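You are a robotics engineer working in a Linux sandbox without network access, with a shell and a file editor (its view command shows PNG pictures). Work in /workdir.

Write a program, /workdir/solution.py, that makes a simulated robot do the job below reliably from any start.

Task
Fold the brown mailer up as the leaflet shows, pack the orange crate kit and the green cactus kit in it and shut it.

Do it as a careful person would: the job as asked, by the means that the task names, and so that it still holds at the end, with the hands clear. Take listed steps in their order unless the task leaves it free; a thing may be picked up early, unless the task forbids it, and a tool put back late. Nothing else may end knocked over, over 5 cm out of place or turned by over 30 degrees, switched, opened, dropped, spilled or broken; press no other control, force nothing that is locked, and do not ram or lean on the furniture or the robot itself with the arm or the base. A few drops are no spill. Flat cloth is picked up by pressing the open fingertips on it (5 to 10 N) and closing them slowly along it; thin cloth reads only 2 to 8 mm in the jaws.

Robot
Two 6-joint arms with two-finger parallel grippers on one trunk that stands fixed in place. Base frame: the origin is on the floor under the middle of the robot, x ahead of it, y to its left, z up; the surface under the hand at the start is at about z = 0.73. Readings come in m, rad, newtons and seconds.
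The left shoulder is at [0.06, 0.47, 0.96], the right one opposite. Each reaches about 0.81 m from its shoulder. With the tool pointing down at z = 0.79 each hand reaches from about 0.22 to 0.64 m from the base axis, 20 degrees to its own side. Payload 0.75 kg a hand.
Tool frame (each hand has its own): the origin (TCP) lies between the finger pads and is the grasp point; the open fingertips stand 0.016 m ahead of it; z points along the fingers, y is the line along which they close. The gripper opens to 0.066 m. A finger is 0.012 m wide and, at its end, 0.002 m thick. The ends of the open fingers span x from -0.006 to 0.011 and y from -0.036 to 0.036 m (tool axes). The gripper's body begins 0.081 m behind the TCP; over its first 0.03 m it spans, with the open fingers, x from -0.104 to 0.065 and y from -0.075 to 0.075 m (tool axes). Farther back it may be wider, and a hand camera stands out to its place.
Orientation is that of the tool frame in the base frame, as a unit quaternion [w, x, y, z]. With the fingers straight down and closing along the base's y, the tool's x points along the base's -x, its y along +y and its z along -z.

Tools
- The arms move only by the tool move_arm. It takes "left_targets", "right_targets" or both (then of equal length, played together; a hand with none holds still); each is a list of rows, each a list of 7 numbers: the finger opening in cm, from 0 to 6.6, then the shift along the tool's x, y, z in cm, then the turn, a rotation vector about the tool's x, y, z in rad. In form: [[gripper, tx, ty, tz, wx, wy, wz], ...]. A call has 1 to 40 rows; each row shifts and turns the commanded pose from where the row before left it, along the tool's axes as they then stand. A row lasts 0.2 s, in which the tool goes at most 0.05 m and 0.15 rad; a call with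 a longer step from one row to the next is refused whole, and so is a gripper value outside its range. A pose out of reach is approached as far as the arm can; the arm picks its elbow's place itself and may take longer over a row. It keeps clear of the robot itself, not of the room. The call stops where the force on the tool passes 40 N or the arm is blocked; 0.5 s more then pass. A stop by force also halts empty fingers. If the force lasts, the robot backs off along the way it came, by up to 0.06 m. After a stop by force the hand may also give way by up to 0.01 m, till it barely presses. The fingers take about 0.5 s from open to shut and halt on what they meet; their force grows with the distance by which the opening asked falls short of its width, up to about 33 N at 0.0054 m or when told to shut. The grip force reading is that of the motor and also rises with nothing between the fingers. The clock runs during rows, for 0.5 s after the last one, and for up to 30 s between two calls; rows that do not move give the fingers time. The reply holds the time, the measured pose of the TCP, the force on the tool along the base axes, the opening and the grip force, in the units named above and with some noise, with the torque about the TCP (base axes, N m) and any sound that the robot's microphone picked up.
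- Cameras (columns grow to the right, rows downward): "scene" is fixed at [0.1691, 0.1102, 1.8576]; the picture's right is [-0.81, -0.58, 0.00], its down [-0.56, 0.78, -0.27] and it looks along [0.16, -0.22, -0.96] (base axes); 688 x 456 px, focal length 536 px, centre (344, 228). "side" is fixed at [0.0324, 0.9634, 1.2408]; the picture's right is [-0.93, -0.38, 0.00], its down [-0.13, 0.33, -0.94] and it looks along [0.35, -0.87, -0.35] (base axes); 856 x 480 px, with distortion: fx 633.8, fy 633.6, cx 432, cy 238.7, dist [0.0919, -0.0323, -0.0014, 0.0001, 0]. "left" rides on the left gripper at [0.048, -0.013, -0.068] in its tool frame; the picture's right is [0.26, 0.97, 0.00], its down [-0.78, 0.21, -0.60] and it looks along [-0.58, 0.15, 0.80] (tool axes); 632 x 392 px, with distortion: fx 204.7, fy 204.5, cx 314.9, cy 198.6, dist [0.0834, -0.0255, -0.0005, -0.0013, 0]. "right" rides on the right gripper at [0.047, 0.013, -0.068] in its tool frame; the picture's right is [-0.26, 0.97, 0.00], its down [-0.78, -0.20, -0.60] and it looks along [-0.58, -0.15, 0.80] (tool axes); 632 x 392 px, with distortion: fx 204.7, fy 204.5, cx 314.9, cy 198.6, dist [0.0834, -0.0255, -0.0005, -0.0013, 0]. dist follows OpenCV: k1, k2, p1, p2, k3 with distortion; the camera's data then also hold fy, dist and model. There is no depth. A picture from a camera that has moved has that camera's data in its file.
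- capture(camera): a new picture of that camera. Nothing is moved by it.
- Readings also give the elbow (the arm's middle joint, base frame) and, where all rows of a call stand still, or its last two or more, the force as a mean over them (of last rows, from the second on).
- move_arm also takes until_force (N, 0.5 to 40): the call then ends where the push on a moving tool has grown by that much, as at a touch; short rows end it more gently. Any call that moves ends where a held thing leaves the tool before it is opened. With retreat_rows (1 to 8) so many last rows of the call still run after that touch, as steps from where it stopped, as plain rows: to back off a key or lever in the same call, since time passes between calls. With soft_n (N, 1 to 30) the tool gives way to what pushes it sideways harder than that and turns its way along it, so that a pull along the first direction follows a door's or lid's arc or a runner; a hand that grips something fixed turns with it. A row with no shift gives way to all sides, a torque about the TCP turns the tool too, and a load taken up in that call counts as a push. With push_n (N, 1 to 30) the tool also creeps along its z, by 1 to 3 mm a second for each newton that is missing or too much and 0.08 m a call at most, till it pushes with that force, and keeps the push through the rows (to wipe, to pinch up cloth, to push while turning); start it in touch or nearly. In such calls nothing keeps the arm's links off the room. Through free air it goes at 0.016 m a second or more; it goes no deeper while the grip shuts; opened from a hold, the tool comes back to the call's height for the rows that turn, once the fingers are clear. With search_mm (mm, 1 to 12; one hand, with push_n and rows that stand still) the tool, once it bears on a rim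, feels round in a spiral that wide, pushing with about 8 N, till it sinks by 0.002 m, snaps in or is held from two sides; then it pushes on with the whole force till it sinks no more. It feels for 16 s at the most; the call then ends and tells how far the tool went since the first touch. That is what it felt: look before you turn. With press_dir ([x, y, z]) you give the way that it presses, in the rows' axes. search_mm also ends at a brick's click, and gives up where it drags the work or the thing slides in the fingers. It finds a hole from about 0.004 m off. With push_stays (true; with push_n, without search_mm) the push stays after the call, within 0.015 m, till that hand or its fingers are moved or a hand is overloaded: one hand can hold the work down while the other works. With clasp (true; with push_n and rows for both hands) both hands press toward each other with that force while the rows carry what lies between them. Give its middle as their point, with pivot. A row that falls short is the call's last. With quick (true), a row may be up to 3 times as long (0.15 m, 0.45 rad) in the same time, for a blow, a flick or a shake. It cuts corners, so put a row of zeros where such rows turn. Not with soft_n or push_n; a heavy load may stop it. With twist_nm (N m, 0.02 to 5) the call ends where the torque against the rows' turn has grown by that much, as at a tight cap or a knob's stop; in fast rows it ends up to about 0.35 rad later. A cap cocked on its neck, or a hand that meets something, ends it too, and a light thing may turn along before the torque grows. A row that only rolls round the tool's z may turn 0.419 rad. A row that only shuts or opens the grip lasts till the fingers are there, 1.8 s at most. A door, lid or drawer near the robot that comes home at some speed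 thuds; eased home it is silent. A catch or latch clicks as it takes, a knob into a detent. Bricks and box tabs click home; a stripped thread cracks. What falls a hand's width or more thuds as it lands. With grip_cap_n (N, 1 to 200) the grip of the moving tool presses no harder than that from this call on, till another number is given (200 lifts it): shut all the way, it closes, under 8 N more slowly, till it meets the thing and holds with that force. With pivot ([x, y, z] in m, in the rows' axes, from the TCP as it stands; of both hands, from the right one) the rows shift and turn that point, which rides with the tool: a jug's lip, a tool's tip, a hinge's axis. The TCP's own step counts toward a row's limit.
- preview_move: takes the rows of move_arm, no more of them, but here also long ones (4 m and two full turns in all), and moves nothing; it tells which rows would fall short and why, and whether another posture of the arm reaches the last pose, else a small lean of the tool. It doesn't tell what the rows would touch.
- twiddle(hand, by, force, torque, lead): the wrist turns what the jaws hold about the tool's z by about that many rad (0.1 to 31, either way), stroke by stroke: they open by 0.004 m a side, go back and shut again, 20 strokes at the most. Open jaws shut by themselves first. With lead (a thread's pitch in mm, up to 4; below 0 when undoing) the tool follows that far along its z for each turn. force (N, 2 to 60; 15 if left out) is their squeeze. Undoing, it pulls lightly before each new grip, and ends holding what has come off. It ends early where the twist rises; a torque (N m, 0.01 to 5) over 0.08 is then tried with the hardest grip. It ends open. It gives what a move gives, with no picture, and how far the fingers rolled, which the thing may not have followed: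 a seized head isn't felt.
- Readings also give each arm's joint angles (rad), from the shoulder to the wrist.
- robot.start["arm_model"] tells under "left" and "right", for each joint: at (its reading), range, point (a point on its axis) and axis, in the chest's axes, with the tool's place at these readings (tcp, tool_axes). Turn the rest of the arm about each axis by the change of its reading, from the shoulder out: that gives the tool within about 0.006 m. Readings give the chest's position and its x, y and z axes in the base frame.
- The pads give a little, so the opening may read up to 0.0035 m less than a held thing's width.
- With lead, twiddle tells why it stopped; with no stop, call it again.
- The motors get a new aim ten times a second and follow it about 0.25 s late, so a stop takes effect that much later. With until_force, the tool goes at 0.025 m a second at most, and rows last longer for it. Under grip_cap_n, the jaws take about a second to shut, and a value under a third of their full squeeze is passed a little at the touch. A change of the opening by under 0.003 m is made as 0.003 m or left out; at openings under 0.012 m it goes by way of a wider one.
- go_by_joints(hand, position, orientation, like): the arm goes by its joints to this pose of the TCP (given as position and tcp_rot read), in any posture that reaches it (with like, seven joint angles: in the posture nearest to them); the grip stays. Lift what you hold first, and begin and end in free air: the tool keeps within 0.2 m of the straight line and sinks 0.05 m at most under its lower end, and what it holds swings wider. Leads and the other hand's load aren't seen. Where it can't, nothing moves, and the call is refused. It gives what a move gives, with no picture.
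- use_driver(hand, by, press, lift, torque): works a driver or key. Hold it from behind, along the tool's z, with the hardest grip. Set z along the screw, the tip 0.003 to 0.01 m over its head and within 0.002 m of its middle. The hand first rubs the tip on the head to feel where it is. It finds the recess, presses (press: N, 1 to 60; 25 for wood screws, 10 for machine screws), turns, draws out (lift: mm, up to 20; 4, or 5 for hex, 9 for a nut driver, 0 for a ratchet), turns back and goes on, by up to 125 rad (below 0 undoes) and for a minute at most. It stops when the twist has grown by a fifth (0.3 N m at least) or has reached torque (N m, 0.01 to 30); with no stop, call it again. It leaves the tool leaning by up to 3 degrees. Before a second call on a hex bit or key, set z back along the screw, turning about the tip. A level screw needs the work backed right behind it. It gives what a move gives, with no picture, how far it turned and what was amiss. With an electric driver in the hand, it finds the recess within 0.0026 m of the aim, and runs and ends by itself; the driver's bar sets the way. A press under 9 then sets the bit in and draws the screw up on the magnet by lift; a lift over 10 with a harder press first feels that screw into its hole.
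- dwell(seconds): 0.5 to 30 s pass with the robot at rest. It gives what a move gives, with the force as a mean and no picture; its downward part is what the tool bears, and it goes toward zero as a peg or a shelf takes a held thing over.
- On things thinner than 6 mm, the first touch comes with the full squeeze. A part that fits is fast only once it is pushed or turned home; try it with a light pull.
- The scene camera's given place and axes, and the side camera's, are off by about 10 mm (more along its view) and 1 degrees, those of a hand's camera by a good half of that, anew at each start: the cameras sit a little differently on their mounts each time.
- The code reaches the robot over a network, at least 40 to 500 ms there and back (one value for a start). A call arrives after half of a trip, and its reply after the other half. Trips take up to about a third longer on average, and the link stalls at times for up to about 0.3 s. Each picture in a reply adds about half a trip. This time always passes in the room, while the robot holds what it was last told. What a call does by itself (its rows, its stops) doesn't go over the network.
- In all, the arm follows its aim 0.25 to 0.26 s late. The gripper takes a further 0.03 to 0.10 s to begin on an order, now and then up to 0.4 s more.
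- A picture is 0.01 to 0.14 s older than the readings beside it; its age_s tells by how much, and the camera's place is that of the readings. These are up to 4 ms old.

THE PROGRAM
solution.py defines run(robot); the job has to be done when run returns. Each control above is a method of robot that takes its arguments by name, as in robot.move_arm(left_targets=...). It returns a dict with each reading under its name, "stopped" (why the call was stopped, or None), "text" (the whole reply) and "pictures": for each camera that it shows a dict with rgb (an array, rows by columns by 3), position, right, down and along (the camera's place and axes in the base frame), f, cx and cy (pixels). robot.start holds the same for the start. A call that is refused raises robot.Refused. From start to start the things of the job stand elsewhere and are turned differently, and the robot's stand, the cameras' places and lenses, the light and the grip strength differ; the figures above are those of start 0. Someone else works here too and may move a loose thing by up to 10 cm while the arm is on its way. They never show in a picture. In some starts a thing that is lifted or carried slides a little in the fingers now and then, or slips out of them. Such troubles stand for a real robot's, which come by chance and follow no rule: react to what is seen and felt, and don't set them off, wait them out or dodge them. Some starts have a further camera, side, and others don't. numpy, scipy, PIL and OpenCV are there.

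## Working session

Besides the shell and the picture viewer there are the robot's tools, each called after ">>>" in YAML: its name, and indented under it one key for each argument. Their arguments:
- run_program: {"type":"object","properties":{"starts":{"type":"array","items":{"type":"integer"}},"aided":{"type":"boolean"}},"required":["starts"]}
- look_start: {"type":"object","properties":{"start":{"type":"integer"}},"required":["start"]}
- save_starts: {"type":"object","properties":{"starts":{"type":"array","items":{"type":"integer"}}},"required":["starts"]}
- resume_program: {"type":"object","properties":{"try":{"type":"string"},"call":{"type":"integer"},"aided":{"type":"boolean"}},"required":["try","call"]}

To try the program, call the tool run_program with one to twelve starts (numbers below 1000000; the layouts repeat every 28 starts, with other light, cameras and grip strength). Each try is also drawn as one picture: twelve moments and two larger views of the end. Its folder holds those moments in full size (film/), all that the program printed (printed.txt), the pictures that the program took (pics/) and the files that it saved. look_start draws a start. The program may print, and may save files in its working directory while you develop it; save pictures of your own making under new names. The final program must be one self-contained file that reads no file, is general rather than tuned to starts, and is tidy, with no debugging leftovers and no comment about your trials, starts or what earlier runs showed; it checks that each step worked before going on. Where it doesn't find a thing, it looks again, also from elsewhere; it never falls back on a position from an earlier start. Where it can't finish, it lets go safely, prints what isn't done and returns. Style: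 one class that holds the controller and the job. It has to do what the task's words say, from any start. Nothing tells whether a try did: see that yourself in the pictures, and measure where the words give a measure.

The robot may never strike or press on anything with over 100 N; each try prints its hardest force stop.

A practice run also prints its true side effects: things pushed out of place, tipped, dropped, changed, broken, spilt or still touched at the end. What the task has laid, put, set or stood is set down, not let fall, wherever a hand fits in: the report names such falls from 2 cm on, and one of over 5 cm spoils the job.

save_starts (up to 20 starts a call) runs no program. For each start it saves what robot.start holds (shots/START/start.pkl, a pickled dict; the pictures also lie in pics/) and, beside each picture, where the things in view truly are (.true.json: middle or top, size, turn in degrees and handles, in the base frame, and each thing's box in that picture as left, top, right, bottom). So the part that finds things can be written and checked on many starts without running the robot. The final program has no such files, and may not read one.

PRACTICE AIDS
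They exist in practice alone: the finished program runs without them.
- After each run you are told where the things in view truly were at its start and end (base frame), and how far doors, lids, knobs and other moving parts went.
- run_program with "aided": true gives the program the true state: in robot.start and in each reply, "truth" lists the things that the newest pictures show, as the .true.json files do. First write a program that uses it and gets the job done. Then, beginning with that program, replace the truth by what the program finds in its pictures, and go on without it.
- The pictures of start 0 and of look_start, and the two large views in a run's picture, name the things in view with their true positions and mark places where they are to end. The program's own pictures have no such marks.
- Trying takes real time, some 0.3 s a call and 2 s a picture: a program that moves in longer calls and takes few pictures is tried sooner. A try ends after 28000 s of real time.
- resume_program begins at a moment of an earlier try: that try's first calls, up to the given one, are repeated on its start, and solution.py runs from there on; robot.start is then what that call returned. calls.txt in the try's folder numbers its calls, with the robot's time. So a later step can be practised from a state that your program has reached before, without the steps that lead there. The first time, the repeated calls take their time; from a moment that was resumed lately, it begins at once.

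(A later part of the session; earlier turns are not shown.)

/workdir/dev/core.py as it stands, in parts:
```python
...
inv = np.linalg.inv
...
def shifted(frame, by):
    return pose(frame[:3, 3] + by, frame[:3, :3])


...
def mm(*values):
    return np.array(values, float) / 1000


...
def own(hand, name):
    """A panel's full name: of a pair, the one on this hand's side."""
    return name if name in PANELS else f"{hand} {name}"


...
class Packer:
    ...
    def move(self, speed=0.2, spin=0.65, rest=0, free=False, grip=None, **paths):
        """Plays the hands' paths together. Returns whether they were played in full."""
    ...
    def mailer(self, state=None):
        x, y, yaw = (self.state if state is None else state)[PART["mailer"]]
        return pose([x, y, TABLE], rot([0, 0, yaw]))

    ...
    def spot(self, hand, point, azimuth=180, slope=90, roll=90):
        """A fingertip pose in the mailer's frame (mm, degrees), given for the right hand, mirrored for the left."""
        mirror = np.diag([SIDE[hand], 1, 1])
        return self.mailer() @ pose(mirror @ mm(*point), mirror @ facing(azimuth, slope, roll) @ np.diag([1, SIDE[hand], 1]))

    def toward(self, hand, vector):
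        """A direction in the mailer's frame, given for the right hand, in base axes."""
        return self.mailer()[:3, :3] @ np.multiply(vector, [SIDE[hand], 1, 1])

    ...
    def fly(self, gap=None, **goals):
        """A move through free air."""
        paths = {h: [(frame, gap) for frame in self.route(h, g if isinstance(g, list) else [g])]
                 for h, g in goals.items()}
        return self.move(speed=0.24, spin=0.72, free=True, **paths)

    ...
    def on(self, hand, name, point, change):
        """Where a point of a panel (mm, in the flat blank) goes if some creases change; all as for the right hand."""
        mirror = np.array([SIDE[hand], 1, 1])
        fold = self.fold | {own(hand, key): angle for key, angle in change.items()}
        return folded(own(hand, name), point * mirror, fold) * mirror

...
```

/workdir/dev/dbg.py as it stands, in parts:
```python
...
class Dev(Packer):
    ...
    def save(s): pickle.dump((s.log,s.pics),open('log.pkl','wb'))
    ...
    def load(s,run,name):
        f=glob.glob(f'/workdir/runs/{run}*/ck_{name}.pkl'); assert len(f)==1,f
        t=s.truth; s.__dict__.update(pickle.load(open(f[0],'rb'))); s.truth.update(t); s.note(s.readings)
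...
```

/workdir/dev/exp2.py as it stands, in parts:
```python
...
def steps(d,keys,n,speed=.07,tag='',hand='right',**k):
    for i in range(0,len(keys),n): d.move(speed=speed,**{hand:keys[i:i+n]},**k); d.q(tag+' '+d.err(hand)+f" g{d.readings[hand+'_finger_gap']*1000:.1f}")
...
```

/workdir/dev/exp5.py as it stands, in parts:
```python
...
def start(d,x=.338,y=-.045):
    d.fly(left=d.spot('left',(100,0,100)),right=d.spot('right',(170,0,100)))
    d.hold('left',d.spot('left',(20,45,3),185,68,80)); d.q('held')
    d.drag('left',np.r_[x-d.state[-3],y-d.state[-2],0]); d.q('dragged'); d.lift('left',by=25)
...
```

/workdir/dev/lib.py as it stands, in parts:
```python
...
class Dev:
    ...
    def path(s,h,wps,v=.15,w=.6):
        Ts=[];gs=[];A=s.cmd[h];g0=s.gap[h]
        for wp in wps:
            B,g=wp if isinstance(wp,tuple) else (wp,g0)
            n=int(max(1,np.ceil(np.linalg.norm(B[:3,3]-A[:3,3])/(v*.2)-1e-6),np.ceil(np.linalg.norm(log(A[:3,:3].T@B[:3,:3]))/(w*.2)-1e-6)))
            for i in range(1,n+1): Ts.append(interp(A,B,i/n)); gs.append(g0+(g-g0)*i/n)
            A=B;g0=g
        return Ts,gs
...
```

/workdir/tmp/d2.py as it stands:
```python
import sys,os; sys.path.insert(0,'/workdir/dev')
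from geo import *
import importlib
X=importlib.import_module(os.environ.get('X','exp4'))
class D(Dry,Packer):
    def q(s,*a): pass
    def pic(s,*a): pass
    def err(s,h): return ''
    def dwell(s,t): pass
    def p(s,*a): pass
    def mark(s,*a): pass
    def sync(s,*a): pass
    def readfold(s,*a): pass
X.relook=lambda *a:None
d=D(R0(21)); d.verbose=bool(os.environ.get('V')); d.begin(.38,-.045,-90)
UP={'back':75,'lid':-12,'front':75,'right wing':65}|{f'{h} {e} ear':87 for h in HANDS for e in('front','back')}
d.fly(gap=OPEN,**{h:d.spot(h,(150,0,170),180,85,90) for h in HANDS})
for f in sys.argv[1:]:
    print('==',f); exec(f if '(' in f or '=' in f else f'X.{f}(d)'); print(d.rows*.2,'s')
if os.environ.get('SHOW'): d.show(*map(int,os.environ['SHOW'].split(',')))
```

>>> resume_program:
  try: "039_start49"
  call: 164
  aided: true

```text
start 49: the program ran to its end; ended at 365 s after 26 calls; force stops 0; side effects: mailer right side is still touched; mailer right inner is still touched; picture: runs/041_start49/film.png
truly, at the start (base frame, m): brown mailer middle [0.297, -0.045, 0.731], turned -93.0 degrees; orange crate kit middle [0.491, 0.193, 0.738], turned -96.0 degrees; brown mailer inside top [0.301, -0.046, 0.733], turned -93.0 degrees; green cactus kit middle [0.346, 0.296, 0.739], turned -103.0 degrees; pink-potted cactus middle [0.43, 0.365, 0.753], turned -81.0 degrees; blue-potted cactus middle [0.49, 0.365, 0.745], turned -63.0 degrees; yellow-potted cactus middle [0.49, 0.425, 0.747], turned -72.0 degrees; red-potted cactus middle [0.43, 0.425, 0.745], turned -90.0 degrees; white-potted cactus middle [0.55, 0.365, 0.749], turned -45.0 degrees; black-potted cactus middle [0.55, 0.425, 0.753], turned -54.0 degrees; bare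 slate base middle [0.487, 0.55, 0.738], turned -90.0 degrees; brown mailer front wall middle [0.209, -0.04, 0.731], turned to 0.0 degrees (shut 90.0, open 0.0); brown mailer right outer wall middle [0.29, -0.165, 0.731], turned to -0.0 degrees (shut 90.0, open 0.0); brown mailer back wall middle [0.385, -0.051, 0.731], turned to -0.0 degrees (shut 90.0, open 0.0); brown mailer right front ear middle [0.204, -0.15, 0.731], turned to -0.0 degrees (shut 90.0, open 0.0); brown mailer right wall top middle [0.288, -0.2, 0.731], turned to 0.0 degrees (shut 90.0, open 0.0)
truly, at the end (base frame, m): brown mailer middle [0.411, -0.057, 0.731], turned -97.0 degrees; orange crate kit middle [0.52, 0.199, 0.738], turned -69.0 degrees; brown mailer inside top [0.415, -0.058, 0.733], turned -97.0 degrees; green cactus kit middle [0.346, 0.296, 0.739], turned -103.0 degrees; brown mailer right inner wall middle [0.403, -0.125, 0.775], turned to 112.7 degrees (shut 90.0, open 0.0); brown mailer right wall top middle [0.401, -0.144, 0.797], turned to 33.3 degrees (shut 90.0, open 0.0); brown mailer right outer wall middle [0.4, -0.145, 0.763], turned to 89.5 degrees (shut 90.0, open 0.0); brown mailer right front ear middle [0.361, -0.137, 0.767], turned to 89.4 degrees (shut 90.0, open 0.0); brown mailer left outer wall middle [0.426, 0.062, 0.732], turned to 0.0 degrees (shut 90.0, open 0.0); brown mailer left front ear middle [0.378, 0.049, 0.766], turned to 49.7 degrees (shut 90.0, open 0.0); brown mailer left back ear middle [0.47, 0.037, 0.766], turned to 50.2 degrees (shut 90.0, open 0.0); brown mailer right back ear middle [0.442, -0.147, 0.768], turned to 89.3 degrees (shut 90.0, open 0.0); brown mailer left wall top middle [0.431, 0.096, 0.732], turned to 0.1 degrees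 (shut 90.0, open 0.0); brown mailer front wall middle [0.347, -0.049, 0.762], turned to 74.5 degrees (shut 90.0, open 0.0); brown mailer left inner wall middle [0.435, 0.13, 0.732], turned to 0.0 degrees (shut 90.0, open 0.0); brown mailer back wall middle [0.476, -0.066, 0.762], turned to 73.4 degrees (shut 90.0, open 0.0)
truly, parts that move: brown mailer front wall turns from 90 (shut) to 0 (open) degrees: 0 at the start, 0 to 92.6 on the way, 74.5 at the end; brown mailer right outer wall turns from 90 (shut) to 0 (open) degrees: -0 at the start, -0.1 to 90.9 on the way, 89.5 at the end; brown mailer back wall turns from 90 (shut) to 0 (open) degrees: -0 at the start, -0 to 92 on the way, 73.4 at the end; brown mailer right front ear turns from 90 (shut) to 0 (open) degrees: -0 at the start, -0 to 92.2 on the way, 89.4 at the end; brown mailer right wall top turns from 90 (shut) to 0 (open) degrees: 0 at the start, -0.9 to 33.3 on the way, 33.3 at the end; brown mailer left outer wall turns from 90 (shut) to 0 (open) degrees: 0 at the start, 0 to 3.6 on the way, 0 at the end; brown mailer left front ear turns from 90 (shut) to 0 (open) degrees: -4.5 at the start, -4.5 to 126.2 on the way, 49.7 at the end; brown mailer left back ear turns from 90 (shut) to 0 (open) degrees: -1.1 at the start, -1.1 to 129.2 on the way, 50.2 at the end
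```

```bash
cd /workdir; dev/L 41 | sed -E 's/ (lid|tf|low|rlw)=[-0-9]+//g' | cut -c1-240
```

```text
grab 44.0 [103.6 40.8 63.1] [104.2 -30.6 59.4]
169 335s grab l e[11.1 0.3 -2.7] F[-4.5 2.3 8.2] g65.7 | 0.403 -0.041 0.733 -103.0 2 bw=64 fw=76 lbe=62 lfe=63 llw=-1 rbe=83 rfe=64 riw=28
170 337s grab l e[15.8 4.2 -2.] F[-5.2 6.2 13.9] g49.3 | 0.404 -0.042 0.733 -102.0 1 bw=69 fw=76 lbe=62 lfe=62 llw=-1 rbe=83 rfe=64 riw=28
171 338s grab l e[16.1 6.1 -4.9] F[-4.4 6.3 11.5] g34.7 | 0.41 -0.048 -102.0 0 bw=83 fw=76 lbe=60 lfe=61 llw=-1 rfe=64 riw=28
172 339s grab l e[15.9 8.6 -9.9] F[-4.3 5.8 9.5] g18.3 | 0.414 -0.064 0.737 -98.0 3 bw=91 fw=84 lbe=51 lfe=47 llw=-1 rbe=83 rfe=64 riw=28
173 341s grab l e[15. 7.2 -13.1] F[-6.6 7.7 13.3] g12.7 | 0.415 -0.065 0.734 -98.0 2 bw=92 fw=83 lbe=50 lfe=49 llw=-1 rfe=64 riw=28
CHECKPOINT leftgrab call 174 clock 340.7
176 346s up r e[4. -1.1 2.3] F[-1.2 -3. -7.] g7.1 | 0.415 -0.065 0.736 -98.0 3 bw=91 lbe=50 lfe=50 llw=-1 rbe=83 rfe=64 riw=41 row=18 rwt=5
177 347s up r e[3.8 -3.2 2.1] F[-1.8 -3.3 -5.3] g44.9 | 0.415 -0.065 0.737 -98.0 4 lbe=50 lfe=51 llw=-1 rbe=87 rfe=73 riw=51 row=46 rwt=10
178 350s up r e[6.2 -5.8 1.7] F[-6.5 -7.8 5.1] g60.6 | 0.417 -0.052 -97.0 0 lbe=50 lfe=49 llw=-1 rbe=88 rfe=86 riw=38 row=79 rwt=5
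CHECKPOINT rightup call 178 clock 349.7
179 351s top r e[-1. 5.9 2.4] F[-4.8 -5.3 5.] g60.9 | 0.412 -0.045 -98.0 0 bw=72 lbe=51 lfe=52 rbe=88 rfe=88 riw=46 row=85 rwt=7
180 352s top r e[-1. 5.6 3.6] F[-4.6 -3.4 6.9] g61.2 | 0.412 -0.045 -98.0 0 bw=72 lbe=50 lfe=52 rbe=89 rfe=89 riw=64 row=88 rwt=12
181 353s top r e[-2. 2.4 -0.2] F[2. 1.3 5.5] g61.0 | 0.412 -0.045 -98.0 0 bw=72 lbe=50 lfe=52 rbe=92 rfe=92 riw=100 row=91 rwt=14
182 354s top r e[0.1 4.3 2.9] F[-4.7 -3.2 6.8] g54.6 | 0.412 -0.045 -98.0 0 bw=72 lbe=50 lfe=51 rbe=90 rfe=90 riw=121 row=90 rwt=11
183 356s top r e[3.2 8.6 11.5] F[-2.4 -0.3 9.4] g37.7 | 0.41 -0.056 -97.0 0 bw=72 fw=73 lbe=50 lfe=51 rbe=90 rfe=90 riw=119 row=90 rwt=17
CHECKPOINT righttop call 184 clock 356.3
185 358s in r e[4.1 11.1 15.7] F[-5.3 -1. 18.7] g32.9 | 0.412 -0.057 -97.0 0 bw=72 fw=73 lbe=50 lfe=51 rbe=89 rfe=89 riw=116 row=90 rwt=25
186 360s in r e[4.8 14.6 17.7] F[-4.6 -1.1 19.2] g31.4 | 0.412 -0.057 -97.0 0 bw=72 fw=73 lbe=50 lfe=50 rbe=89 rfe=89 riw=114 row=90 rwt=30
187 361s in r e[5.3 17.8 17.7] F[-4.3 -3. 17.1] g30.4 | 0.411 -0.057 -97.0 0 bw=73 fw=74 lbe=50 lfe=50 rbe=89 rfe=90 riw=113 row=90 rwt=32
188 362s shut g30.5 f29.1 | 0.411 -0.057 -97.0 0 bw=73 fw=74 lbe=50 lfe=50 rbe=89 rfe=89 riw=112 row=90 rwt=33
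CHECKPOINT rightshut call 188 clock 362.2
189 364s opened g30.2 f29.1 | 0.411 -0.057 -97.0 0 bw=73 fw=74 lbe=50 lfe=50 rbe=89 rfe=89 riw=113 row=90 rwt=33
CHECKPOINT rightopened call 190 clock 364.1
```

```bash
cd /workdir; for r in 32 33 35 36; do echo "== $r"; dev/L $r | sed -E 's/ (lid|tf|low|rlw|lbe|lfe|llw)=[-0-9]+//g; s/ F\[[^]]*\]//' | grep -E 'riw|rwt|STOP|FAIL' | cut -c1-170 | tail -22; done
```

```text
== 32
125 229s pry r e[-1. 1.6 -2.] l e[2.2 2.3 0.3] F[3.1 7.5 24.2] | 0.406 -0.042 -99.0 0 bw=58 fw=71 rbe=83 rfe=81 riw=8 rwt=8
126 231s pry r e[-1.4 -0. -2.4] l e[2.2 2.3 0.4] F[3. 4.7 22.3] | 0.406 -0.042 -99.0 0 bw=58 fw=71 rbe=83 rfe=81 riw=15 row=1 rwt=19
127 232s pry r e[-1.3 1. -1.5] l e[2.1 2.2 0.5] F[-0.6 6.2 21.6] | 0.406 -0.042 -99.0 0 bw=58 fw=71 rbe=83 rfe=81 riw=16 rwt=40
128 234s pry r e[-3.1 1.2 -4.4] l e[2.1 2.2 0.6] F[-4.2 6.2 23.] | 0.406 -0.042 -99.0 0 bw=58 fw=71 rbe=83 rfe=81 riw=1 rwt=14
129 235s released | 0.406 -0.042 -99.0 0 bw=58 fw=71 rbe=83 rfe=81 riw=1 rwt=14
FAILED right top 14.2
== 33
125 230s pry r e[-1.1 1.7 -1.3] l e[2.9 2. 0.3] F[3.5 8.2 24.7] | 0.406 -0.042 -99.0 0 bw=58 fw=71 rbe=83 rfe=81 riw=16 rwt=15
126 231s pry r e[-6.7 7.8 -2.] l e[2.7 1.9 0.5] F[-2. 8.9 21.4] | 0.406 -0.042 -99.0 0 bw=58 fw=71 rbe=83 rfe=81 riw=17 rwt=-2
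127 233s released | 0.406 -0.042 -99.0 0 bw=58 fw=71 rbe=83 rfe=81 riw=17 rwt=-2
FAILED right top -1.7
== 35
142 281s pried | 0.403 -0.042 -103.0 0 bw=73 fw=68 rbe=83 rfe=64 riw=15 rwt=-2
143 282s released | 0.403 -0.042 -103.0 0 bw=73 fw=68 rbe=83 rfe=64 riw=15 rwt=-2
145 285s up r e[5.9 -4.5 4.2] g0.0 | 0.405 -0.039 -102.0 0 bw=73 fw=68 rbe=82 rfe=64 riw=39 rwt=10
146 287s up r e[5. -2. 4.9] g0.0 | 0.405 -0.039 -102.0 0 bw=73 fw=68 rbe=82 rfe=64 riw=47 row=23 rwt=14
147 288s up r e[2. -4.4 -1.3] g0.0 | 0.405 -0.039 -102.0 0 bw=73 fw=68 rbe=82 rfe=71 riw=63 row=53 rwt=14
148 290s up r e[1.6 -4.1 -1.2] g0.0 | 0.405 -0.039 -102.0 0 bw=73 fw=68 rbe=84 rfe=83 riw=72 row=75 rwt=14
149 291s roll r e[0.9 -0.4 2.3] g62.2 | 0.405 -0.039 -102.0 0 bw=73 fw=68 rbe=85 rfe=84 riw=78 row=77 rwt=11
150 293s roll r e[-0. -2. 2.1] g59.2 | 0.405 -0.039 -102.0 0 bw=73 fw=68 rbe=84 rfe=83 riw=80 row=76 rwt=11
151 295s roll r e[0.5 -1.5 -0.8] g59.2 | 0.405 -0.039 -102.0 0 bw=73 fw=68 rbe=86 rfe=85 riw=96 row=81 rwt=11
152 296s roll r e[2.5 4.6 6.9] g55.2 | 0.405 -0.039 -102.0 0 bw=73 fw=69 rbe=89 rfe=104 riw=99 row=88 rwt=9
153 297s roll r e[4.3 11.4 17.8] g51.4 | 0.405 -0.039 -102.0 0 bw=72 fw=72 rbe=111 rfe=121 riw=110 row=96 rwt=-4
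154 299s roll r e[5.8 18. 24.9] g49.1 | 0.405 -0.039 -102.0 0 bw=71 fw=74 rbe=124 rfe=129 riw=106 row=99 rwt=1
155 300s roll r e[7.1 22.9 30.1] g48.2 | 0.405 -0.039 -102.0 0 bw=71 fw=74 rbe=124 rfe=128 riw=106 row=99 rwt=1
156 301s roll r e[7.9 26.2 33.] g47.9 | 0.405 -0.039 -102.0 0 bw=71 fw=73 rbe=124 rfe=126 riw=107 row=99
157 302s shut g47.3 f33.2 r e[8. 26.5 33.6] | 0.405 -0.039 -102.0 0 bw=71 fw=73 rbe=123 rfe=124 riw=108 row=98 rwt=-1
159 305s down 20 g47.7 f11.6 r e[7.8 26.1 33.] | 0.405 -0.039 -102.0 0 bw=71 fw=72 rbe=122 rfe=122 riw=105 row=98 rwt=2
 STOPPED stopped in row 4 (right hand): the force on the tool passed its limit at 40 N (the readings are from after the
160 306s down 32 g55.2 f0.1 r e[0. 0. 0.] | 0.405 -0.039 -102.0 0 bw=71 fw=72 rbe=120 rfe=116 riw=102 row=97 rwt=6
162 310s opened g50.3 f33.3 r e[8.6 20.4 32.9] | 0.407 -0.037 -103.0 0 bw=72 fw=72 rbe=120 rfe=120 riw=106 row=98 rwt=4
== 36
141 278s pressed | 0.402 -0.041 -103.0 0 bw=73 fw=68 rbe=83 rfe=64 riw=-1 row=1 rwt=-1
142 281s pried | 0.402 -0.041 -103.0 0 bw=73 fw=68 rbe=83 rfe=64 riw=16 rwt=-2
143 283s released | 0.402 -0.041 -103.0 0 bw=73 fw=68 rbe=83 rfe=64 riw=16 rwt=-2
145 287s r e[1.5 -7.9 -0.4] g65.9 | 0.402 -0.041 -103.0 0 bw=73 fw=68 rbe=83 rfe=64 riw=68 row=8 rwt=14
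147 290s L | 0.402 -0.041 -103.0 0 bw=73 fw=68 rbe=83 rfe=64 riw=32 rwt=1
149 293s rise g0.0 f24.8 r e[0. 1.3 3.9] | 0.402 -0.041 -103.0 0 bw=73 fw=68 rbe=83 rfe=64 riw=45 row=18 rwt=6
150 294s rise g0.0 f24.4 r e[-0.5 3.3 3.8] | 0.402 -0.041 -103.0 0 bw=73 fw=68 rbe=83 rfe=64 riw=32 row=41 rwt=3
151 296s rise g0.0 f24.7 r e[-2.5 0.4 0.9] | 0.402 -0.041 -103.0 0 bw=73 fw=68 rbe=83 rfe=79 riw=32 row=67 rwt=2
152 297s rise g0.0 f24.6 r e[-3.5 -4.1 -5.] | 0.402 -0.041 -103.0 0 bw=73 fw=68 rbe=103 rfe=100 riw=32 row=94 rwt=1
153 299s ridge g21.7 f0.1 r e[-3. -9.6 -12.1] | 0.402 -0.041 -103.0 0 bw=69 fw=66 rbe=134 rfe=127 riw=32 row=101 rwt=1
154 300s ridge g36.5 f0.0 r e[-2.2 -15.2 -19.2] | 0.402 -0.041 -103.0 0 bw=67 fw=65 rbe=128 rfe=125 riw=32 row=101 rwt=1
155 301s ridge g39.2 f0.1 r e[-4.1 -21.5 -23.] | 0.402 -0.041 -103.0 0 bw=66 fw=65 rbe=110 rfe=109 riw=32 row=97 rwt=1
157 303s in g30.5 f0.1 r e[-3.4 -22.1 -22.4] | 0.402 -0.041 -103.0 0 bw=65 fw=65 rbe=107 rfe=107 riw=32 row=97 rwt=1
158 304s in g30.1 f0.0 r e[-2.1 -19.4 -13.9] | 0.403 -0.04 -103.0 0 bw=62 fw=63 rbe=130 rfe=131 riw=32 row=104 rwt=1
159 306s in g24.1 f0.0 r e[0.5 -13.5 -2.8] | 0.403 -0.04 -103.0 0 bw=58 fw=59 rbe=149 rfe=152 riw=32 row=111 rwt=1
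160 308s in g17.1 f0.1 r e[2.3 -6.6 5.1] | 0.403 -0.04 -103.0 0 bw=55 fw=56 rbe=153 rfe=154 riw=32 row=114 rwt=1
161 309s in g9.4 f0.0 r e[4.2 2. 9.4] | 0.403 -0.04 -103.0 0 bw=52 fw=53 rbe=154 rfe=156 riw=32 row=116 rwt=1
162 311s shut g0.0 f23.6 | 0.402 -0.04 -103.0 0 bw=51 fw=52 rbe=151 rfe=152 riw=32 row=115 rwt=1
163 313s opened g28.7 f0.0 | 0.403 -0.04 -103.0 0 bw=38 fw=39 rbe=153 rfe=154 riw=32 row=126 rwt=1
```

```bash
cd /workdir
cat > dev/exp12.py <<'E'
from exp11 import *
def unhand(d,h):
    T,g,F=d.goal[h]; d.move(speed=.05,rest=2,**{h:[(T,g) for g in (.016,.025,.04)]}); d.q('opened '+G(d,h))
    d.move(speed=.1,**{h:[(shifted(T,mm(0,0,25)),.055),(shifted(T,mm(0,0,70)),.055)]}); d.q('off')
def ridgepress(d,h,forces=(10,18,25),y=-15,inw=.15):
    d.sync(); d.readfold(own(h,'outer'),own(h,'top')); p=d.fold[own(h,'outer')]; t=d.fold[own(h,'top')]
    def at(p,t,F,z=0):
        R=np.array([88,1.5])+63*e2(p)+7*e2(p+t)+[0,2+z]
        return d.spot(h,(R[0]-20,y,R[1]),180,30,0),0,d.toward(h,[-inw*F,0,-F])
    d.fly(gap=0,**{h:[d.spot(h,(130,y,110),180,50,40),at(p,t,0,15)[0]]}); d.move(speed=.04,**{h:at(p,t,0)})
    for F,t in zip(forces,(45,65,90,90)):
        ok=d.move(rest=3,**{h:at(90,t,F)}); d.q(f'press {F} '+d.err(h))
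        if not ok or 'click' in d.heard: break
    d.pic(h); d.move(speed=.05,**{h:[at(90,t,0),at(90,t,0,25)]}); d.q('lifted')
def upright(d,h,f=7):
    d.sync(); d.readfold('back','front')
    def at(a,x=55,push=0): return d.spot(h,d.on(h,'back',(x,56.5+54,-3),{'back':a,'lid':0}),203,26,24),0,d.toward(h,[0,-push,0])
    b=d.fold['back']
    d.fly(gap=0,**{h:[d.spot(h,(170,30,105),190,35,24),d.spot(h,(180,100,80),195,26,24),at(b-14,160)[0]]})
    d.move(speed=.1,**{h:[at(b-14)]})
    steps(d,[at(b),at(86,push=f/2),at(91,push=f)],1,hand=h,rest=2)
    d.move(speed=.1,**{h:[at(88),at(66),at(66,170)]}); d.q('left back')
    def ft(a,x=50,push=0): return d.spot(h,d.on(h,'front',(x,-56.5-52,-3),{'front':a}),150,55,60),0,d.toward(h,[0,push,0])
    b=d.fold['front']
    d.fly(**{h:[d.spot(h,(190,30,115),185,45,50),d.spot(h,(130,-95,110),160,55,60),ft(b-16)[0]]})
    steps(d,[ft(b),ft(86,push=f/2),ft(91,push=f)],1,hand=h,rest=2)
    d.move(speed=.1,**{h:[ft(88),ft(66),d.spot(h,(130,-95,110),160,55,60)]}); d.q('left front'); d.mark('upright')
E
X=exp12 python3 tmp/d2.py "d.readings['right_grasp_force']=0; d.begin(.406,-.045,-98); d.fold=dict(UP)|{'back':79,'front':82,'right inner':113,'right outer':90,'right top':30,'left back ear':0,'left front ear':0,'right wing':44}" "d.move(left=(d.spot('left',(25,-8,3),180,72,180),.04))" "X.ridgepress(d,'right')" "X.upright(d,'right')" "X.ridgepress(d,'right')"
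cat > solution.py <<'E'
import sys; sys.path.insert(0,'/workdir/dev')
from dbg import *
import exp12 as X
def run(robot):
    d=Dev(robot)
    try:
        d.load('038_start49','rightshut'); d.ncall=168; d.p(d.goal['left'],(inv(d.mailer())@d.goal['left'][0])[:3,3]*1000); X.unhand(d,'right'); d.mark('hooked'); X.ridgepress(d,'right')
        if 'click' not in d.heard: X.upright(d,'right'); X.ridgepress(d,'right',(10,18,25,30))
    except RuntimeError: pass
    finally: d.save()
E
```

```text
== d.readings['right_grasp_force']=0; d.begin(.406,-.045,-98); d.fold=dict(UP)|{'back':79,'front':82,'right inner':113,'right outer':90,'right top':30,'left back ear':0,'left front ear':0,'right wing':44}
0.0 s
== d.move(left=(d.spot('left',(25,-8,3),180,72,180),.04))
3.0 s
== X.ridgepress(d,'right')
3 ridgepress:10 r 2 r.f+/rt=1 r.f+/ri=1 r.f-/rt=1 r.f-/ri=1
4 ridgepress:12 r 2 r.f+/rt=-0 r.f+/ri=-0 r.f-/rt=-0 r.f-/ri=-0
5 ridgepress:12 r 2 r.f+/rt=-1 r.f+/ri=-1 r.f-/rt=-1 r.f-/ri=-1
6 ridgepress:12 r 1 r.f+/ro=2 r.f+/rt=-0 r.f+/ri=-0 r.f-/ro=2 r.f-/rt=-0 r.f-/ri=-0
7 ridgepress:14 r 7 r.f+/ro=2 r.f+/rt=-0 r.f+/ri=-0 r.f-/ro=2 r.f-/rt=-0 r.f-/ri=-0
13.8 s
== X.upright(d,'right')
10 upright:21>steps:8 r 1 r.f+/back=-1 r.f+/lid=-1 r.f+/rbe=3 r.f+/rw=-1 r.f-/back=3 r.d405/tuck=7
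11 upright:21>steps:8 r 1 r.f+/back=-1 r.f+/lid=-1 r.f+/rbe=3 r.f+/rw=-0 r.f-/back=-1 r.f-/lid=-1 r.f-/rbe=3 r.f-/rw=2 r.d405/tuck=7
12 upright:21>steps:8 r 1 r.f+/back=-1 r.f+/lid=-0 r.f+/ro=3 r.f+/rt=2 r.f+/ri=2 r.f+/rbe=-0 r.f+/rw=-0 r.f-/back=-1 r.f-/lid=-0 r.f-/rbe=-0 r.f-/rw=-0 r.d405/tuck=5
13 upright:22 r 9 r.f+/back=-1 r.f+/lid=-1 r.f+/ro=4 r.f+/rbe=1 r.f+/rw=-0 r.f-/back=-1 r.f-/lid=-1 r.f-/rbe=1 r.f-/rw=0 r.d405/tuck=6
14 upright:25>fly:577 r 14 right SING q5=-0.06..1.22 right Q4LIM 0.98..2.93 JUMP 2.04 
15 upright:26>steps:8 r 2 right SING q5=-0.05..-0.03 r.f+/front=-1 r.f-/front=-1
16 upright:26>steps:8 r 1 right SING q5=-0.03..-0.03 r.f+/front=-1 r.f-/front=-1
17 upright:26>steps:8 r 1 right SING q5=-0.02..-0.02 r.f+/front=-1 r.f-/front=-1
18 upright:27 r 8 right SING q5=-0.15..-0.03 JUMP 1.06 r.f+/front=-1 r.f-/front=-1
32.800000000000004 s
== X.ridgepress(d,'right')
19 ridgepress:10>fly:577 r 11 right SING q5=-0.79..-0.24 
20 ridgepress:10 r 2 r.f+/rt=1 r.f+/ri=1 r.f-/rt=1 r.f-/ri=1
21 ridgepress:12 r 2 r.f+/rt=-0 r.f+/ri=-0 r.f-/rt=-0 r.f-/ri=-0
22 ridgepress:12 r 2 r.f+/rt=-1 r.f+/ri=-1 r.f-/rt=-1 r.f-/ri=-1
23 ridgepress:12 r 1 r.f+/ro=2 r.f+/rt=-0 r.f+/ri=-0 r.f-/ro=2 r.f-/rt=-0 r.f-/ri=-0
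24 ridgepress:14 r 7 r.f+/ro=2 r.f+/rt=-0 r.f+/ri=-0 r.f-/ro=2 r.f-/rt=-0 r.f-/ri=-0
43.2 s
```

```bash
cd /workdir; python3 - <<'E'
import re
s=open('dev/exp12.py').read()
s=s.replace("def at(a,x=55,push=0): return d.spot(h,d.on(h,'back',(x,56.5+54,-3),{'back':a,'lid':0}),203,26,24)","def at(a,x=68,push=0): return d.spot(h,d.on(h,'back',(x,56.5+47,-3),{'back':a,'lid':0}),208,26,24)")
s=s.replace("def ft(a,x=50,push=0): return d.spot(h,d.on(h,'front',(x,-56.5-52,-3),{'front':a}),150,55,60)","def ft(a,x=68,push=0): return d.spot(h,d.on(h,'front',(x,-56.5-50,-3),{'front':a}),160,30,10)")
s=s.replace("d.spot(h,(190,30,115),185,45,50),d.spot(h,(130,-95,110),160,55,60)","d.spot(h,(190,30,105),185,30,20),d.spot(h,(130,-100,80),165,30,10)").replace("d.spot(h,(130,-95,110),160,55,60)","d.spot(h,(130,-100,95),165,30,10)").replace("d.spot(h,(130,y,110),180,50,40)","d.spot(h,(130,y,110),180,35,10)")
open('dev/exp12.py','w').write(s)
E
X=exp12 python3 tmp/d2.py "d.readings['right_grasp_force']=0; d.begin(.406,-.045,-98); d.fold=dict(UP)|{'back':79,'front':82,'right inner':113,'right outer':90,'right top':30,'left back ear':0,'left front ear':0,'right wing':44}" "d.move(left=(d.spot('left',(25,-8,3),180,72,180),.04))" "X.ridgepress(d,'right')" "X.upright(d,'right')" "X.ridgepress(d,'right')" | cut -c1-200 | grep -v ridgepress:1
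```

```text
== d.readings['right_grasp_force']=0; d.begin(.406,-.045,-98); d.fold=dict(UP)|{'back':79,'front':82,'right inner':113,'right outer':90,'right top':30,'left back ear':0,'left front ear':0,'right wing'
0.0 s
== d.move(left=(d.spot('left',(25,-8,3),180,72,180),.04))
3.0 s
== X.ridgepress(d,'right')
14.4 s
== X.upright(d,'right')
10 upright:21>steps:8 r 1 r.f+/back=1 r.f+/lid=3 r.f+/rbe=0 r.f-/back=3
11 upright:21>steps:8 r 1 r.f+/back=-1 r.f+/lid=2 r.f+/rbe=-0 r.f+/rw=3 r.f-/back=-1 r.f-/lid=2 r.f-/rbe=2 r.f-/rw=3
12 upright:21>steps:8 r 1 r.f+/back=-1 r.f+/lid=-0 r.f+/ro=1 r.f+/rbe=-1 r.f+/rw=-1 r.f-/back=-1 r.f-/lid=-0 r.f-/rbe=-1 r.f-/rw=-1
13 upright:22 r 8 r.f+/back=-1 r.f+/lid=1 r.f+/ro=3 r.f+/rbe=-1 r.f+/rw=1 r.f-/back=-1 r.f-/lid=1 r.f-/rbe=0 r.f-/rw=1
15 upright:26>steps:8 r 1 r.f+/front=1 r.f-/front=-1 r.f-/rfe=0
16 upright:26>steps:8 r 1 r.f+/front=-1 r.f-/front=-1 r.f-/ro=1 r.f-/rfe=-1
17 upright:26>steps:8 r 1 r.f+/front=-1 r.f+/rfe=-0 r.f-/front=-1 r.f-/ro=-0 r.f-/rt=1 r.f-/rfe=-1
18 upright:27 r 7 r.f+/front=-1 r.f+/rfe=2 r.f-/front=-1 r.f-/ro=-0 r.f-/rt=3 r.f-/rfe=-1
31.8 s
== X.ridgepress(d,'right')
40.800000000000004 s
```

>>> resume_program:
  try: "038_start49"
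  call: 168
  aided: true

```text
start 49: the program ran to its end; ended at 333 s after 23 calls; force stops 0; side effects: mailer is still touched; picture: runs/042_start49/film.png
truly, at the start (base frame, m): brown mailer middle [0.297, -0.045, 0.731], turned -93.0 degrees; orange crate kit middle [0.491, 0.193, 0.738], turned -96.0 degrees; brown mailer inside top [0.301, -0.046, 0.733], turned -93.0 degrees; green cactus kit middle [0.346, 0.296, 0.739], turned -103.0 degrees; pink-potted cactus middle [0.43, 0.365, 0.753], turned -81.0 degrees; blue-potted cactus middle [0.49, 0.365, 0.745], turned -63.0 degrees; yellow-potted cactus middle [0.49, 0.425, 0.747], turned -72.0 degrees; red-potted cactus middle [0.43, 0.425, 0.745], turned -90.0 degrees; white-potted cactus middle [0.55, 0.365, 0.749], turned -45.0 degrees; black-potted cactus middle [0.55, 0.425, 0.753], turned -54.0 degrees; bare slate base middle [0.487, 0.55, 0.738], turned -90.0 degrees; brown mailer front wall middle [0.209, -0.04, 0.731], turned to 0.0 degrees (shut 90.0, open 0.0); brown mailer right outer wall middle [0.29, -0.165, 0.731], turned to -0.0 degrees (shut 90.0, open 0.0); brown mailer back wall middle [0.385, -0.051, 0.731], turned to -0.0 degrees (shut 90.0, open 0.0); brown mailer right front ear middle [0.204, -0.15, 0.731], turned to -0.0 degrees (shut 90.0, open 0.0); brown mailer right wall top middle [0.288, -0.2, 0.731], turned to 0.0 degrees (shut 90.0, open 0.0)
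truly, at the end (base frame, m): brown mailer middle [0.406, -0.045, 0.731], turned -98.0 degrees; orange crate kit middle [0.51, 0.195, 0.738], turned -78.0 degrees; brown mailer inside top [0.41, -0.045, 0.733], turned -98.0 degrees; green cactus kit middle [0.346, 0.296, 0.739], turned -103.0 degrees; brown mailer right inner wall middle [0.393, -0.143, 0.796], turned to 86.6 degrees (shut 90.0, open 0.0); brown mailer right wall top middle [0.389, -0.172, 0.784], turned to 26.7 degrees (shut 90.0, open 0.0); brown mailer right front ear middle [0.358, -0.128, 0.765], turned to 80.9 degrees (shut 90.0, open 0.0); brown mailer front wall middle [0.345, -0.037, 0.762], turned to 81.6 degrees (shut 90.0, open 0.0); brown mailer left outer wall middle [0.422, 0.074, 0.732], turned to 0.0 degrees (shut 90.0, open 0.0); brown mailer right outer wall middle [0.391, -0.152, 0.756], turned to 51.2 degrees (shut 90.0, open 0.0); brown mailer left front ear middle [0.358, 0.072, 0.761], turned to -4.5 degrees (shut 90.0, open 0.0); brown mailer back wall middle [0.469, -0.054, 0.762], turned to 76.5 degrees (shut 90.0, open 0.0); brown mailer left back ear middle [0.484, 0.055, 0.761], turned to -1.0 degrees (shut 90.0, open 0.0); brown mailer left wall top middle [0.427, 0.109, 0.732], turned to -0.0 degrees (shut 90.0, open 0.0); brown mailer right lid wing middle [0.47, -0.148, 0.85], turned to 43.9 degrees (shut 90.0, open 0.0); brown mailer left inner wall middle [0.431, 0.142, 0.732], turned to -0.0 degrees (shut 90.0, open 0.0)
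truly, parts that move: brown mailer front wall turns from 90 (shut) to 0 (open) degrees: 0 at the start, 0 to 81.6 on the way, 81.6 at the end; brown mailer right outer wall turns from 90 (shut) to 0 (open) degrees: -0 at the start, -0 to 90.5 on the way, 51.2 at the end; brown mailer back wall turns from 90 (shut) to 0 (open) degrees: -0 at the start, -0 to 79.8 on the way, 76.5 at the end; brown mailer right front ear turns from 90 (shut) to 0 (open) degrees: -0 at the start, -0 to 90 on the way, 80.9 at the end; brown mailer right wall top turns from 90 (shut) to 0 (open) degrees: 0 at the start, 0 to 55.7 on the way, 26.7 at the end; brown mailer right inner wall turns from 90 (shut) to 0 (open) degrees: 126.1 at the start, 86.6 to 127.7 on the way, 86.6 at the end; brown mailer left outer wall turns from 90 (shut) to 0 (open) degrees: 0 at the start, 0 to 0 on the way, 0 at the end; brown mailer left front ear turns from 90 (shut) to 0 (open) degrees: -4.5 at the start, -4.5 to -4.5 on the way, -4.5 at the end
```

```bash
cd /workdir; dev/L 42 | sed -E 's/ (lid|tf|low|rlw|lbe|lfe|llw)=[-0-9]+//g' | cut -c1-200
```

```text
(array([[-0.2, -1. , -0. , 0.4],
 [-1. , 0.2, -0.2, -0.],
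 [0.2, -0. , -1. , 0.7],
 [0. , 0. , 0. , 1.]]), np.float64(0.04), array([0., 0., -18.])) [-38.8 -9.8 3.]
169 311s opened g39.8 f0.1 | 0.406 -0.045 -98.0 0 bw=80 fw=82 rfe=90 riw=117 row=90 rwt=38
170 313s off | 0.406 -0.045 -98.0 0 bw=76 fw=82 rfe=81 riw=87 row=51 rwt=27
CHECKPOINT hooked call 170 clock 312.8
 TEXT right hand out of reach, approached as far as the arm can: row 8 (row 8: joint 6 at its end (1 is at the shoulder); short by 0.006 m and 0.14 rad)
 TEXT right hand out of reach, approached as far as the arm can: row 1 (row 1: joint 6 at its end (1 is at the shoulder); short by 0.012 m and 0.105 rad)
 TEXT right hand out of reach, approached as far as the arm can: row 1 (row 1: joint 6 at its end (1 is at the shoulder); short by 0.012 m and 0.087 rad)
173 317s press 10 r e[0. 0. 0.] F[2.7 0.7 -0.6] | 0.406 -0.045 -98.0 0 bw=76 fw=82 rfe=81 riw=87 row=51 rwt=27
 TEXT right hand out of reach, approached as far as the arm can: row 1 (row 1: joint 6 at its end (1 is at the shoulder); short by 0.01 m and 0.105 rad)
175 318s lifted | 0.406 -0.045 -98.0 0 bw=76 fw=82 rfe=81 riw=87 row=51 rwt=27
 TEXT right hand out of reach, approached as far as the arm can: row 1 (row 1: joint 6 at its end (1 is at the shoulder); short by 0.018 m and 0.14 rad)
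 TEXT right hand out of reach, approached as far as the arm can: row 1 (row 1: joint 6 at its end (1 is at the shoulder); short by 0.018 m and 0.122 rad)
 TEXT right hand out of reach, approached as far as the arm can: row 1 (row 1: joint 6 at its end (1 is at the shoulder); short by 0.016 m and 0.122 rad)
178 321s r e[0. 0. 0.] F[-4.3 -1.2 2.4] g0.0 | 0.406 -0.045 -98.0 0 bw=76 fw=82 rfe=81 riw=87 row=51 rwt=27
 TEXT right hand out of reach, approached as far as the arm can: row 1 (row 1: joint 6 at its end (1 is at the shoulder); short by 0.014 m and 0.122 rad)
179 322s r e[0. 0. 0.] F[-6.5 -1.8 3.1] g0.0 | 0.406 -0.045 -98.0 0 bw=76 fw=82 rfe=81 riw=87 row=51 rwt=27
 TEXT right hand out of reach, approached as far as the arm can: row 1 (row 1: joint 6 at its end (1 is at the shoulder); short by 0.015 m and 0.14 rad)
180 323s r e[0. 0. 0.] F[-6.1 -2.6 4.6] g0.0 | 0.406 -0.045 -98.0 0 bw=76 fw=82 rfe=81 riw=87 row=51 rwt=27
 TEXT right hand out of reach, approached as far as the arm can: row 1 (row 1: joint 6 at its end (1 is at the shoulder); short by 0.016 m and 0.14 rad)
181 324s left back | 0.406 -0.045 -98.0 0 bw=76 fw=82 rfe=81 riw=87 row=51 rwt=27
 TEXT right hand out of reach, approached as far as the arm can: row 1 (row 1: joint 6 at its end (1 is at the shoulder); short by 0.021 m and 0.14 rad)
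 TEXT right hand out of reach, approached as far as the arm can: row 1 (row 1: joint 6 at its end (1 is at the shoulder); short by 0.013 m and 0.052 rad)
183 326s r e[0. 0. 0.] F[-1.3 -2. 5.] g0.0 | 0.406 -0.045 -98.0 0 bw=76 fw=82 rfe=81 riw=87 row=51 rwt=27
 TEXT right hand out of reach, approached as far as the arm can: row 1 (row 1: joint 6 at its end (1 is at the shoulder); short by 0.011 m and 0.052 rad)
184 327s r e[0. 0. 0.] F[1.6 -0.8 3.5] g0.0 | 0.406 -0.045 -98.0 0 bw=76 fw=82 rfe=81 riw=87 row=51 rwt=27
 TEXT right hand out of reach, approached as far as the arm can: row 1 (row 1: joint 6 at its end (1 is at the shoulder); short by 0.011 m and 0.052 rad)
185 328s r e[0. 0. 0.] F[2.4 -0.9 3.] g0.0 | 0.406 -0.045 -98.0 0 bw=76 fw=82 rfe=81 riw=87 row=51 rwt=27
 TEXT right hand out of reach, approached as far as the arm can: row 1 (row 1: joint 6 at its end (1 is at the shoulder); short by 0.017 m and 0.07 rad)
186 329s left front | 0.406 -0.045 -98.0 0 bw=76 fw=82 rfe=81 riw=87 row=51 rwt=27
CHECKPOINT upright call 186 clock 328.6
 TEXT right hand out of reach, approached as far as the arm can: row 1 (row 1: joint 6 at its end (1 is at the shoulder); short by 0.012 m and 0.122 rad)
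 TEXT right hand out of reach, approached as far as the arm can: row 1 (row 1: joint 6 at its end (1 is at the shoulder); short by 0.013 m and 0.105 rad)
 TEXT right hand out of reach, approached as far as the arm can: row 1 (row 1: joint 6 at its end (1 is at the shoulder); short by 0.008 m and 0.105 rad)
189 331s press 10 r e[0. 0. 0.] F[-1.1 -1.3 2.8] | 0.406 -0.045 -98.0 0 bw=76 fw=82 rfe=81 riw=87 row=51 rwt=27
 TEXT right hand out of reach, approached as far as the arm can: row 1 (row 1: joint 4, 6 at its end (1 is at the shoulder); short by 0.006 m and 0.07 rad)
191 333s lifted | 0.406 -0.045 -98.0 0 bw=76 fw=82 rfe=81 riw=87 row=51 rwt=27
```

```bash
cd /workdir; python3 - <<'E'
import pickle,numpy as np,sys
sys.path.insert(0,'dev')
np.set_printoptions(precision=2,suppress=True,linewidth=170)
for r in('042','038'):
    log,_=pickle.load(open(f'runs/{r}_start49/log.pkl','rb'))
    for l in log[:5]: print(r,l['clock'],np.array(l['right_joint angles']))
ck=pickle.load(open('runs/038_start49/ck_rightshut.pkl','rb')); print(ck['joints'],ck['planned'])
st=pickle.load(open('shots/21/start.pkl','rb')); print(st['arm_model']['right']['range'],st['arm_model']['right']['axis'])
E
```

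```text
042 308.1 [ 0.91  0.62  0.    1.7  -0.35  0.71  1.29]
042 311.1 [ 0.92  0.62  0.    1.7  -0.35  0.71  1.29]
042 312.8 [ 0.92  0.49  0.    1.68 -0.3   0.85  1.23]
042 315.4 [ 0.8   0.24  0.    2.3  -2.93  0.17  3.05]
042 316.3 [ 0.8   0.24  0.    2.31 -2.93  0.18  3.05]
038 298.5 [ 0.56  0.63  0.    2.06  1.88  0.62 -1.04]
038 299.9 [ 0.56  0.61  0.    2.06  1.83  0.6  -0.99]
038 301.2 [ 0.62  0.56  0.    2.    1.39  0.44 -0.5 ]
038 302.8 [0.73 0.52 0.   1.95 0.64 0.29 0.32]
038 304.8 [ 0.87  0.55  0.    1.83 -0.29  0.48  1.26]
{'left': array([-0.89,  0.97,  1.08, -0.16,  0.93, -2.1 ]), 'right': array([ 0.91,  0.62,  1.7 , -0.36,  0.72,  1.29])} {'left': array([-0.89,  0.97,  1.08, -0.17,  0.92, -2.09]), 'right': array([ 0.91,  0.63,  1.71, -0.35,  0.69,  1.3 ])}
[[-3.05433, 3.05433], [-1.81514, 1.22173], [0.0, 0.0], [0.03491, 3.10669], [-3.05433, 3.05433], [-1.8326, 2.19911], [-3.05433, 3.05433]] [[0.0, 0.0, 1.0], [-0.831, 0.5563, 0.0], [0.0, 0.0, 0.0], [-0.831, 0.5563, 0.0], [0.5552, 0.8294, 0.0629], [-0.8311, 0.5562, 0.0021], [-0.0145, -0.0178, -0.9997]]
```

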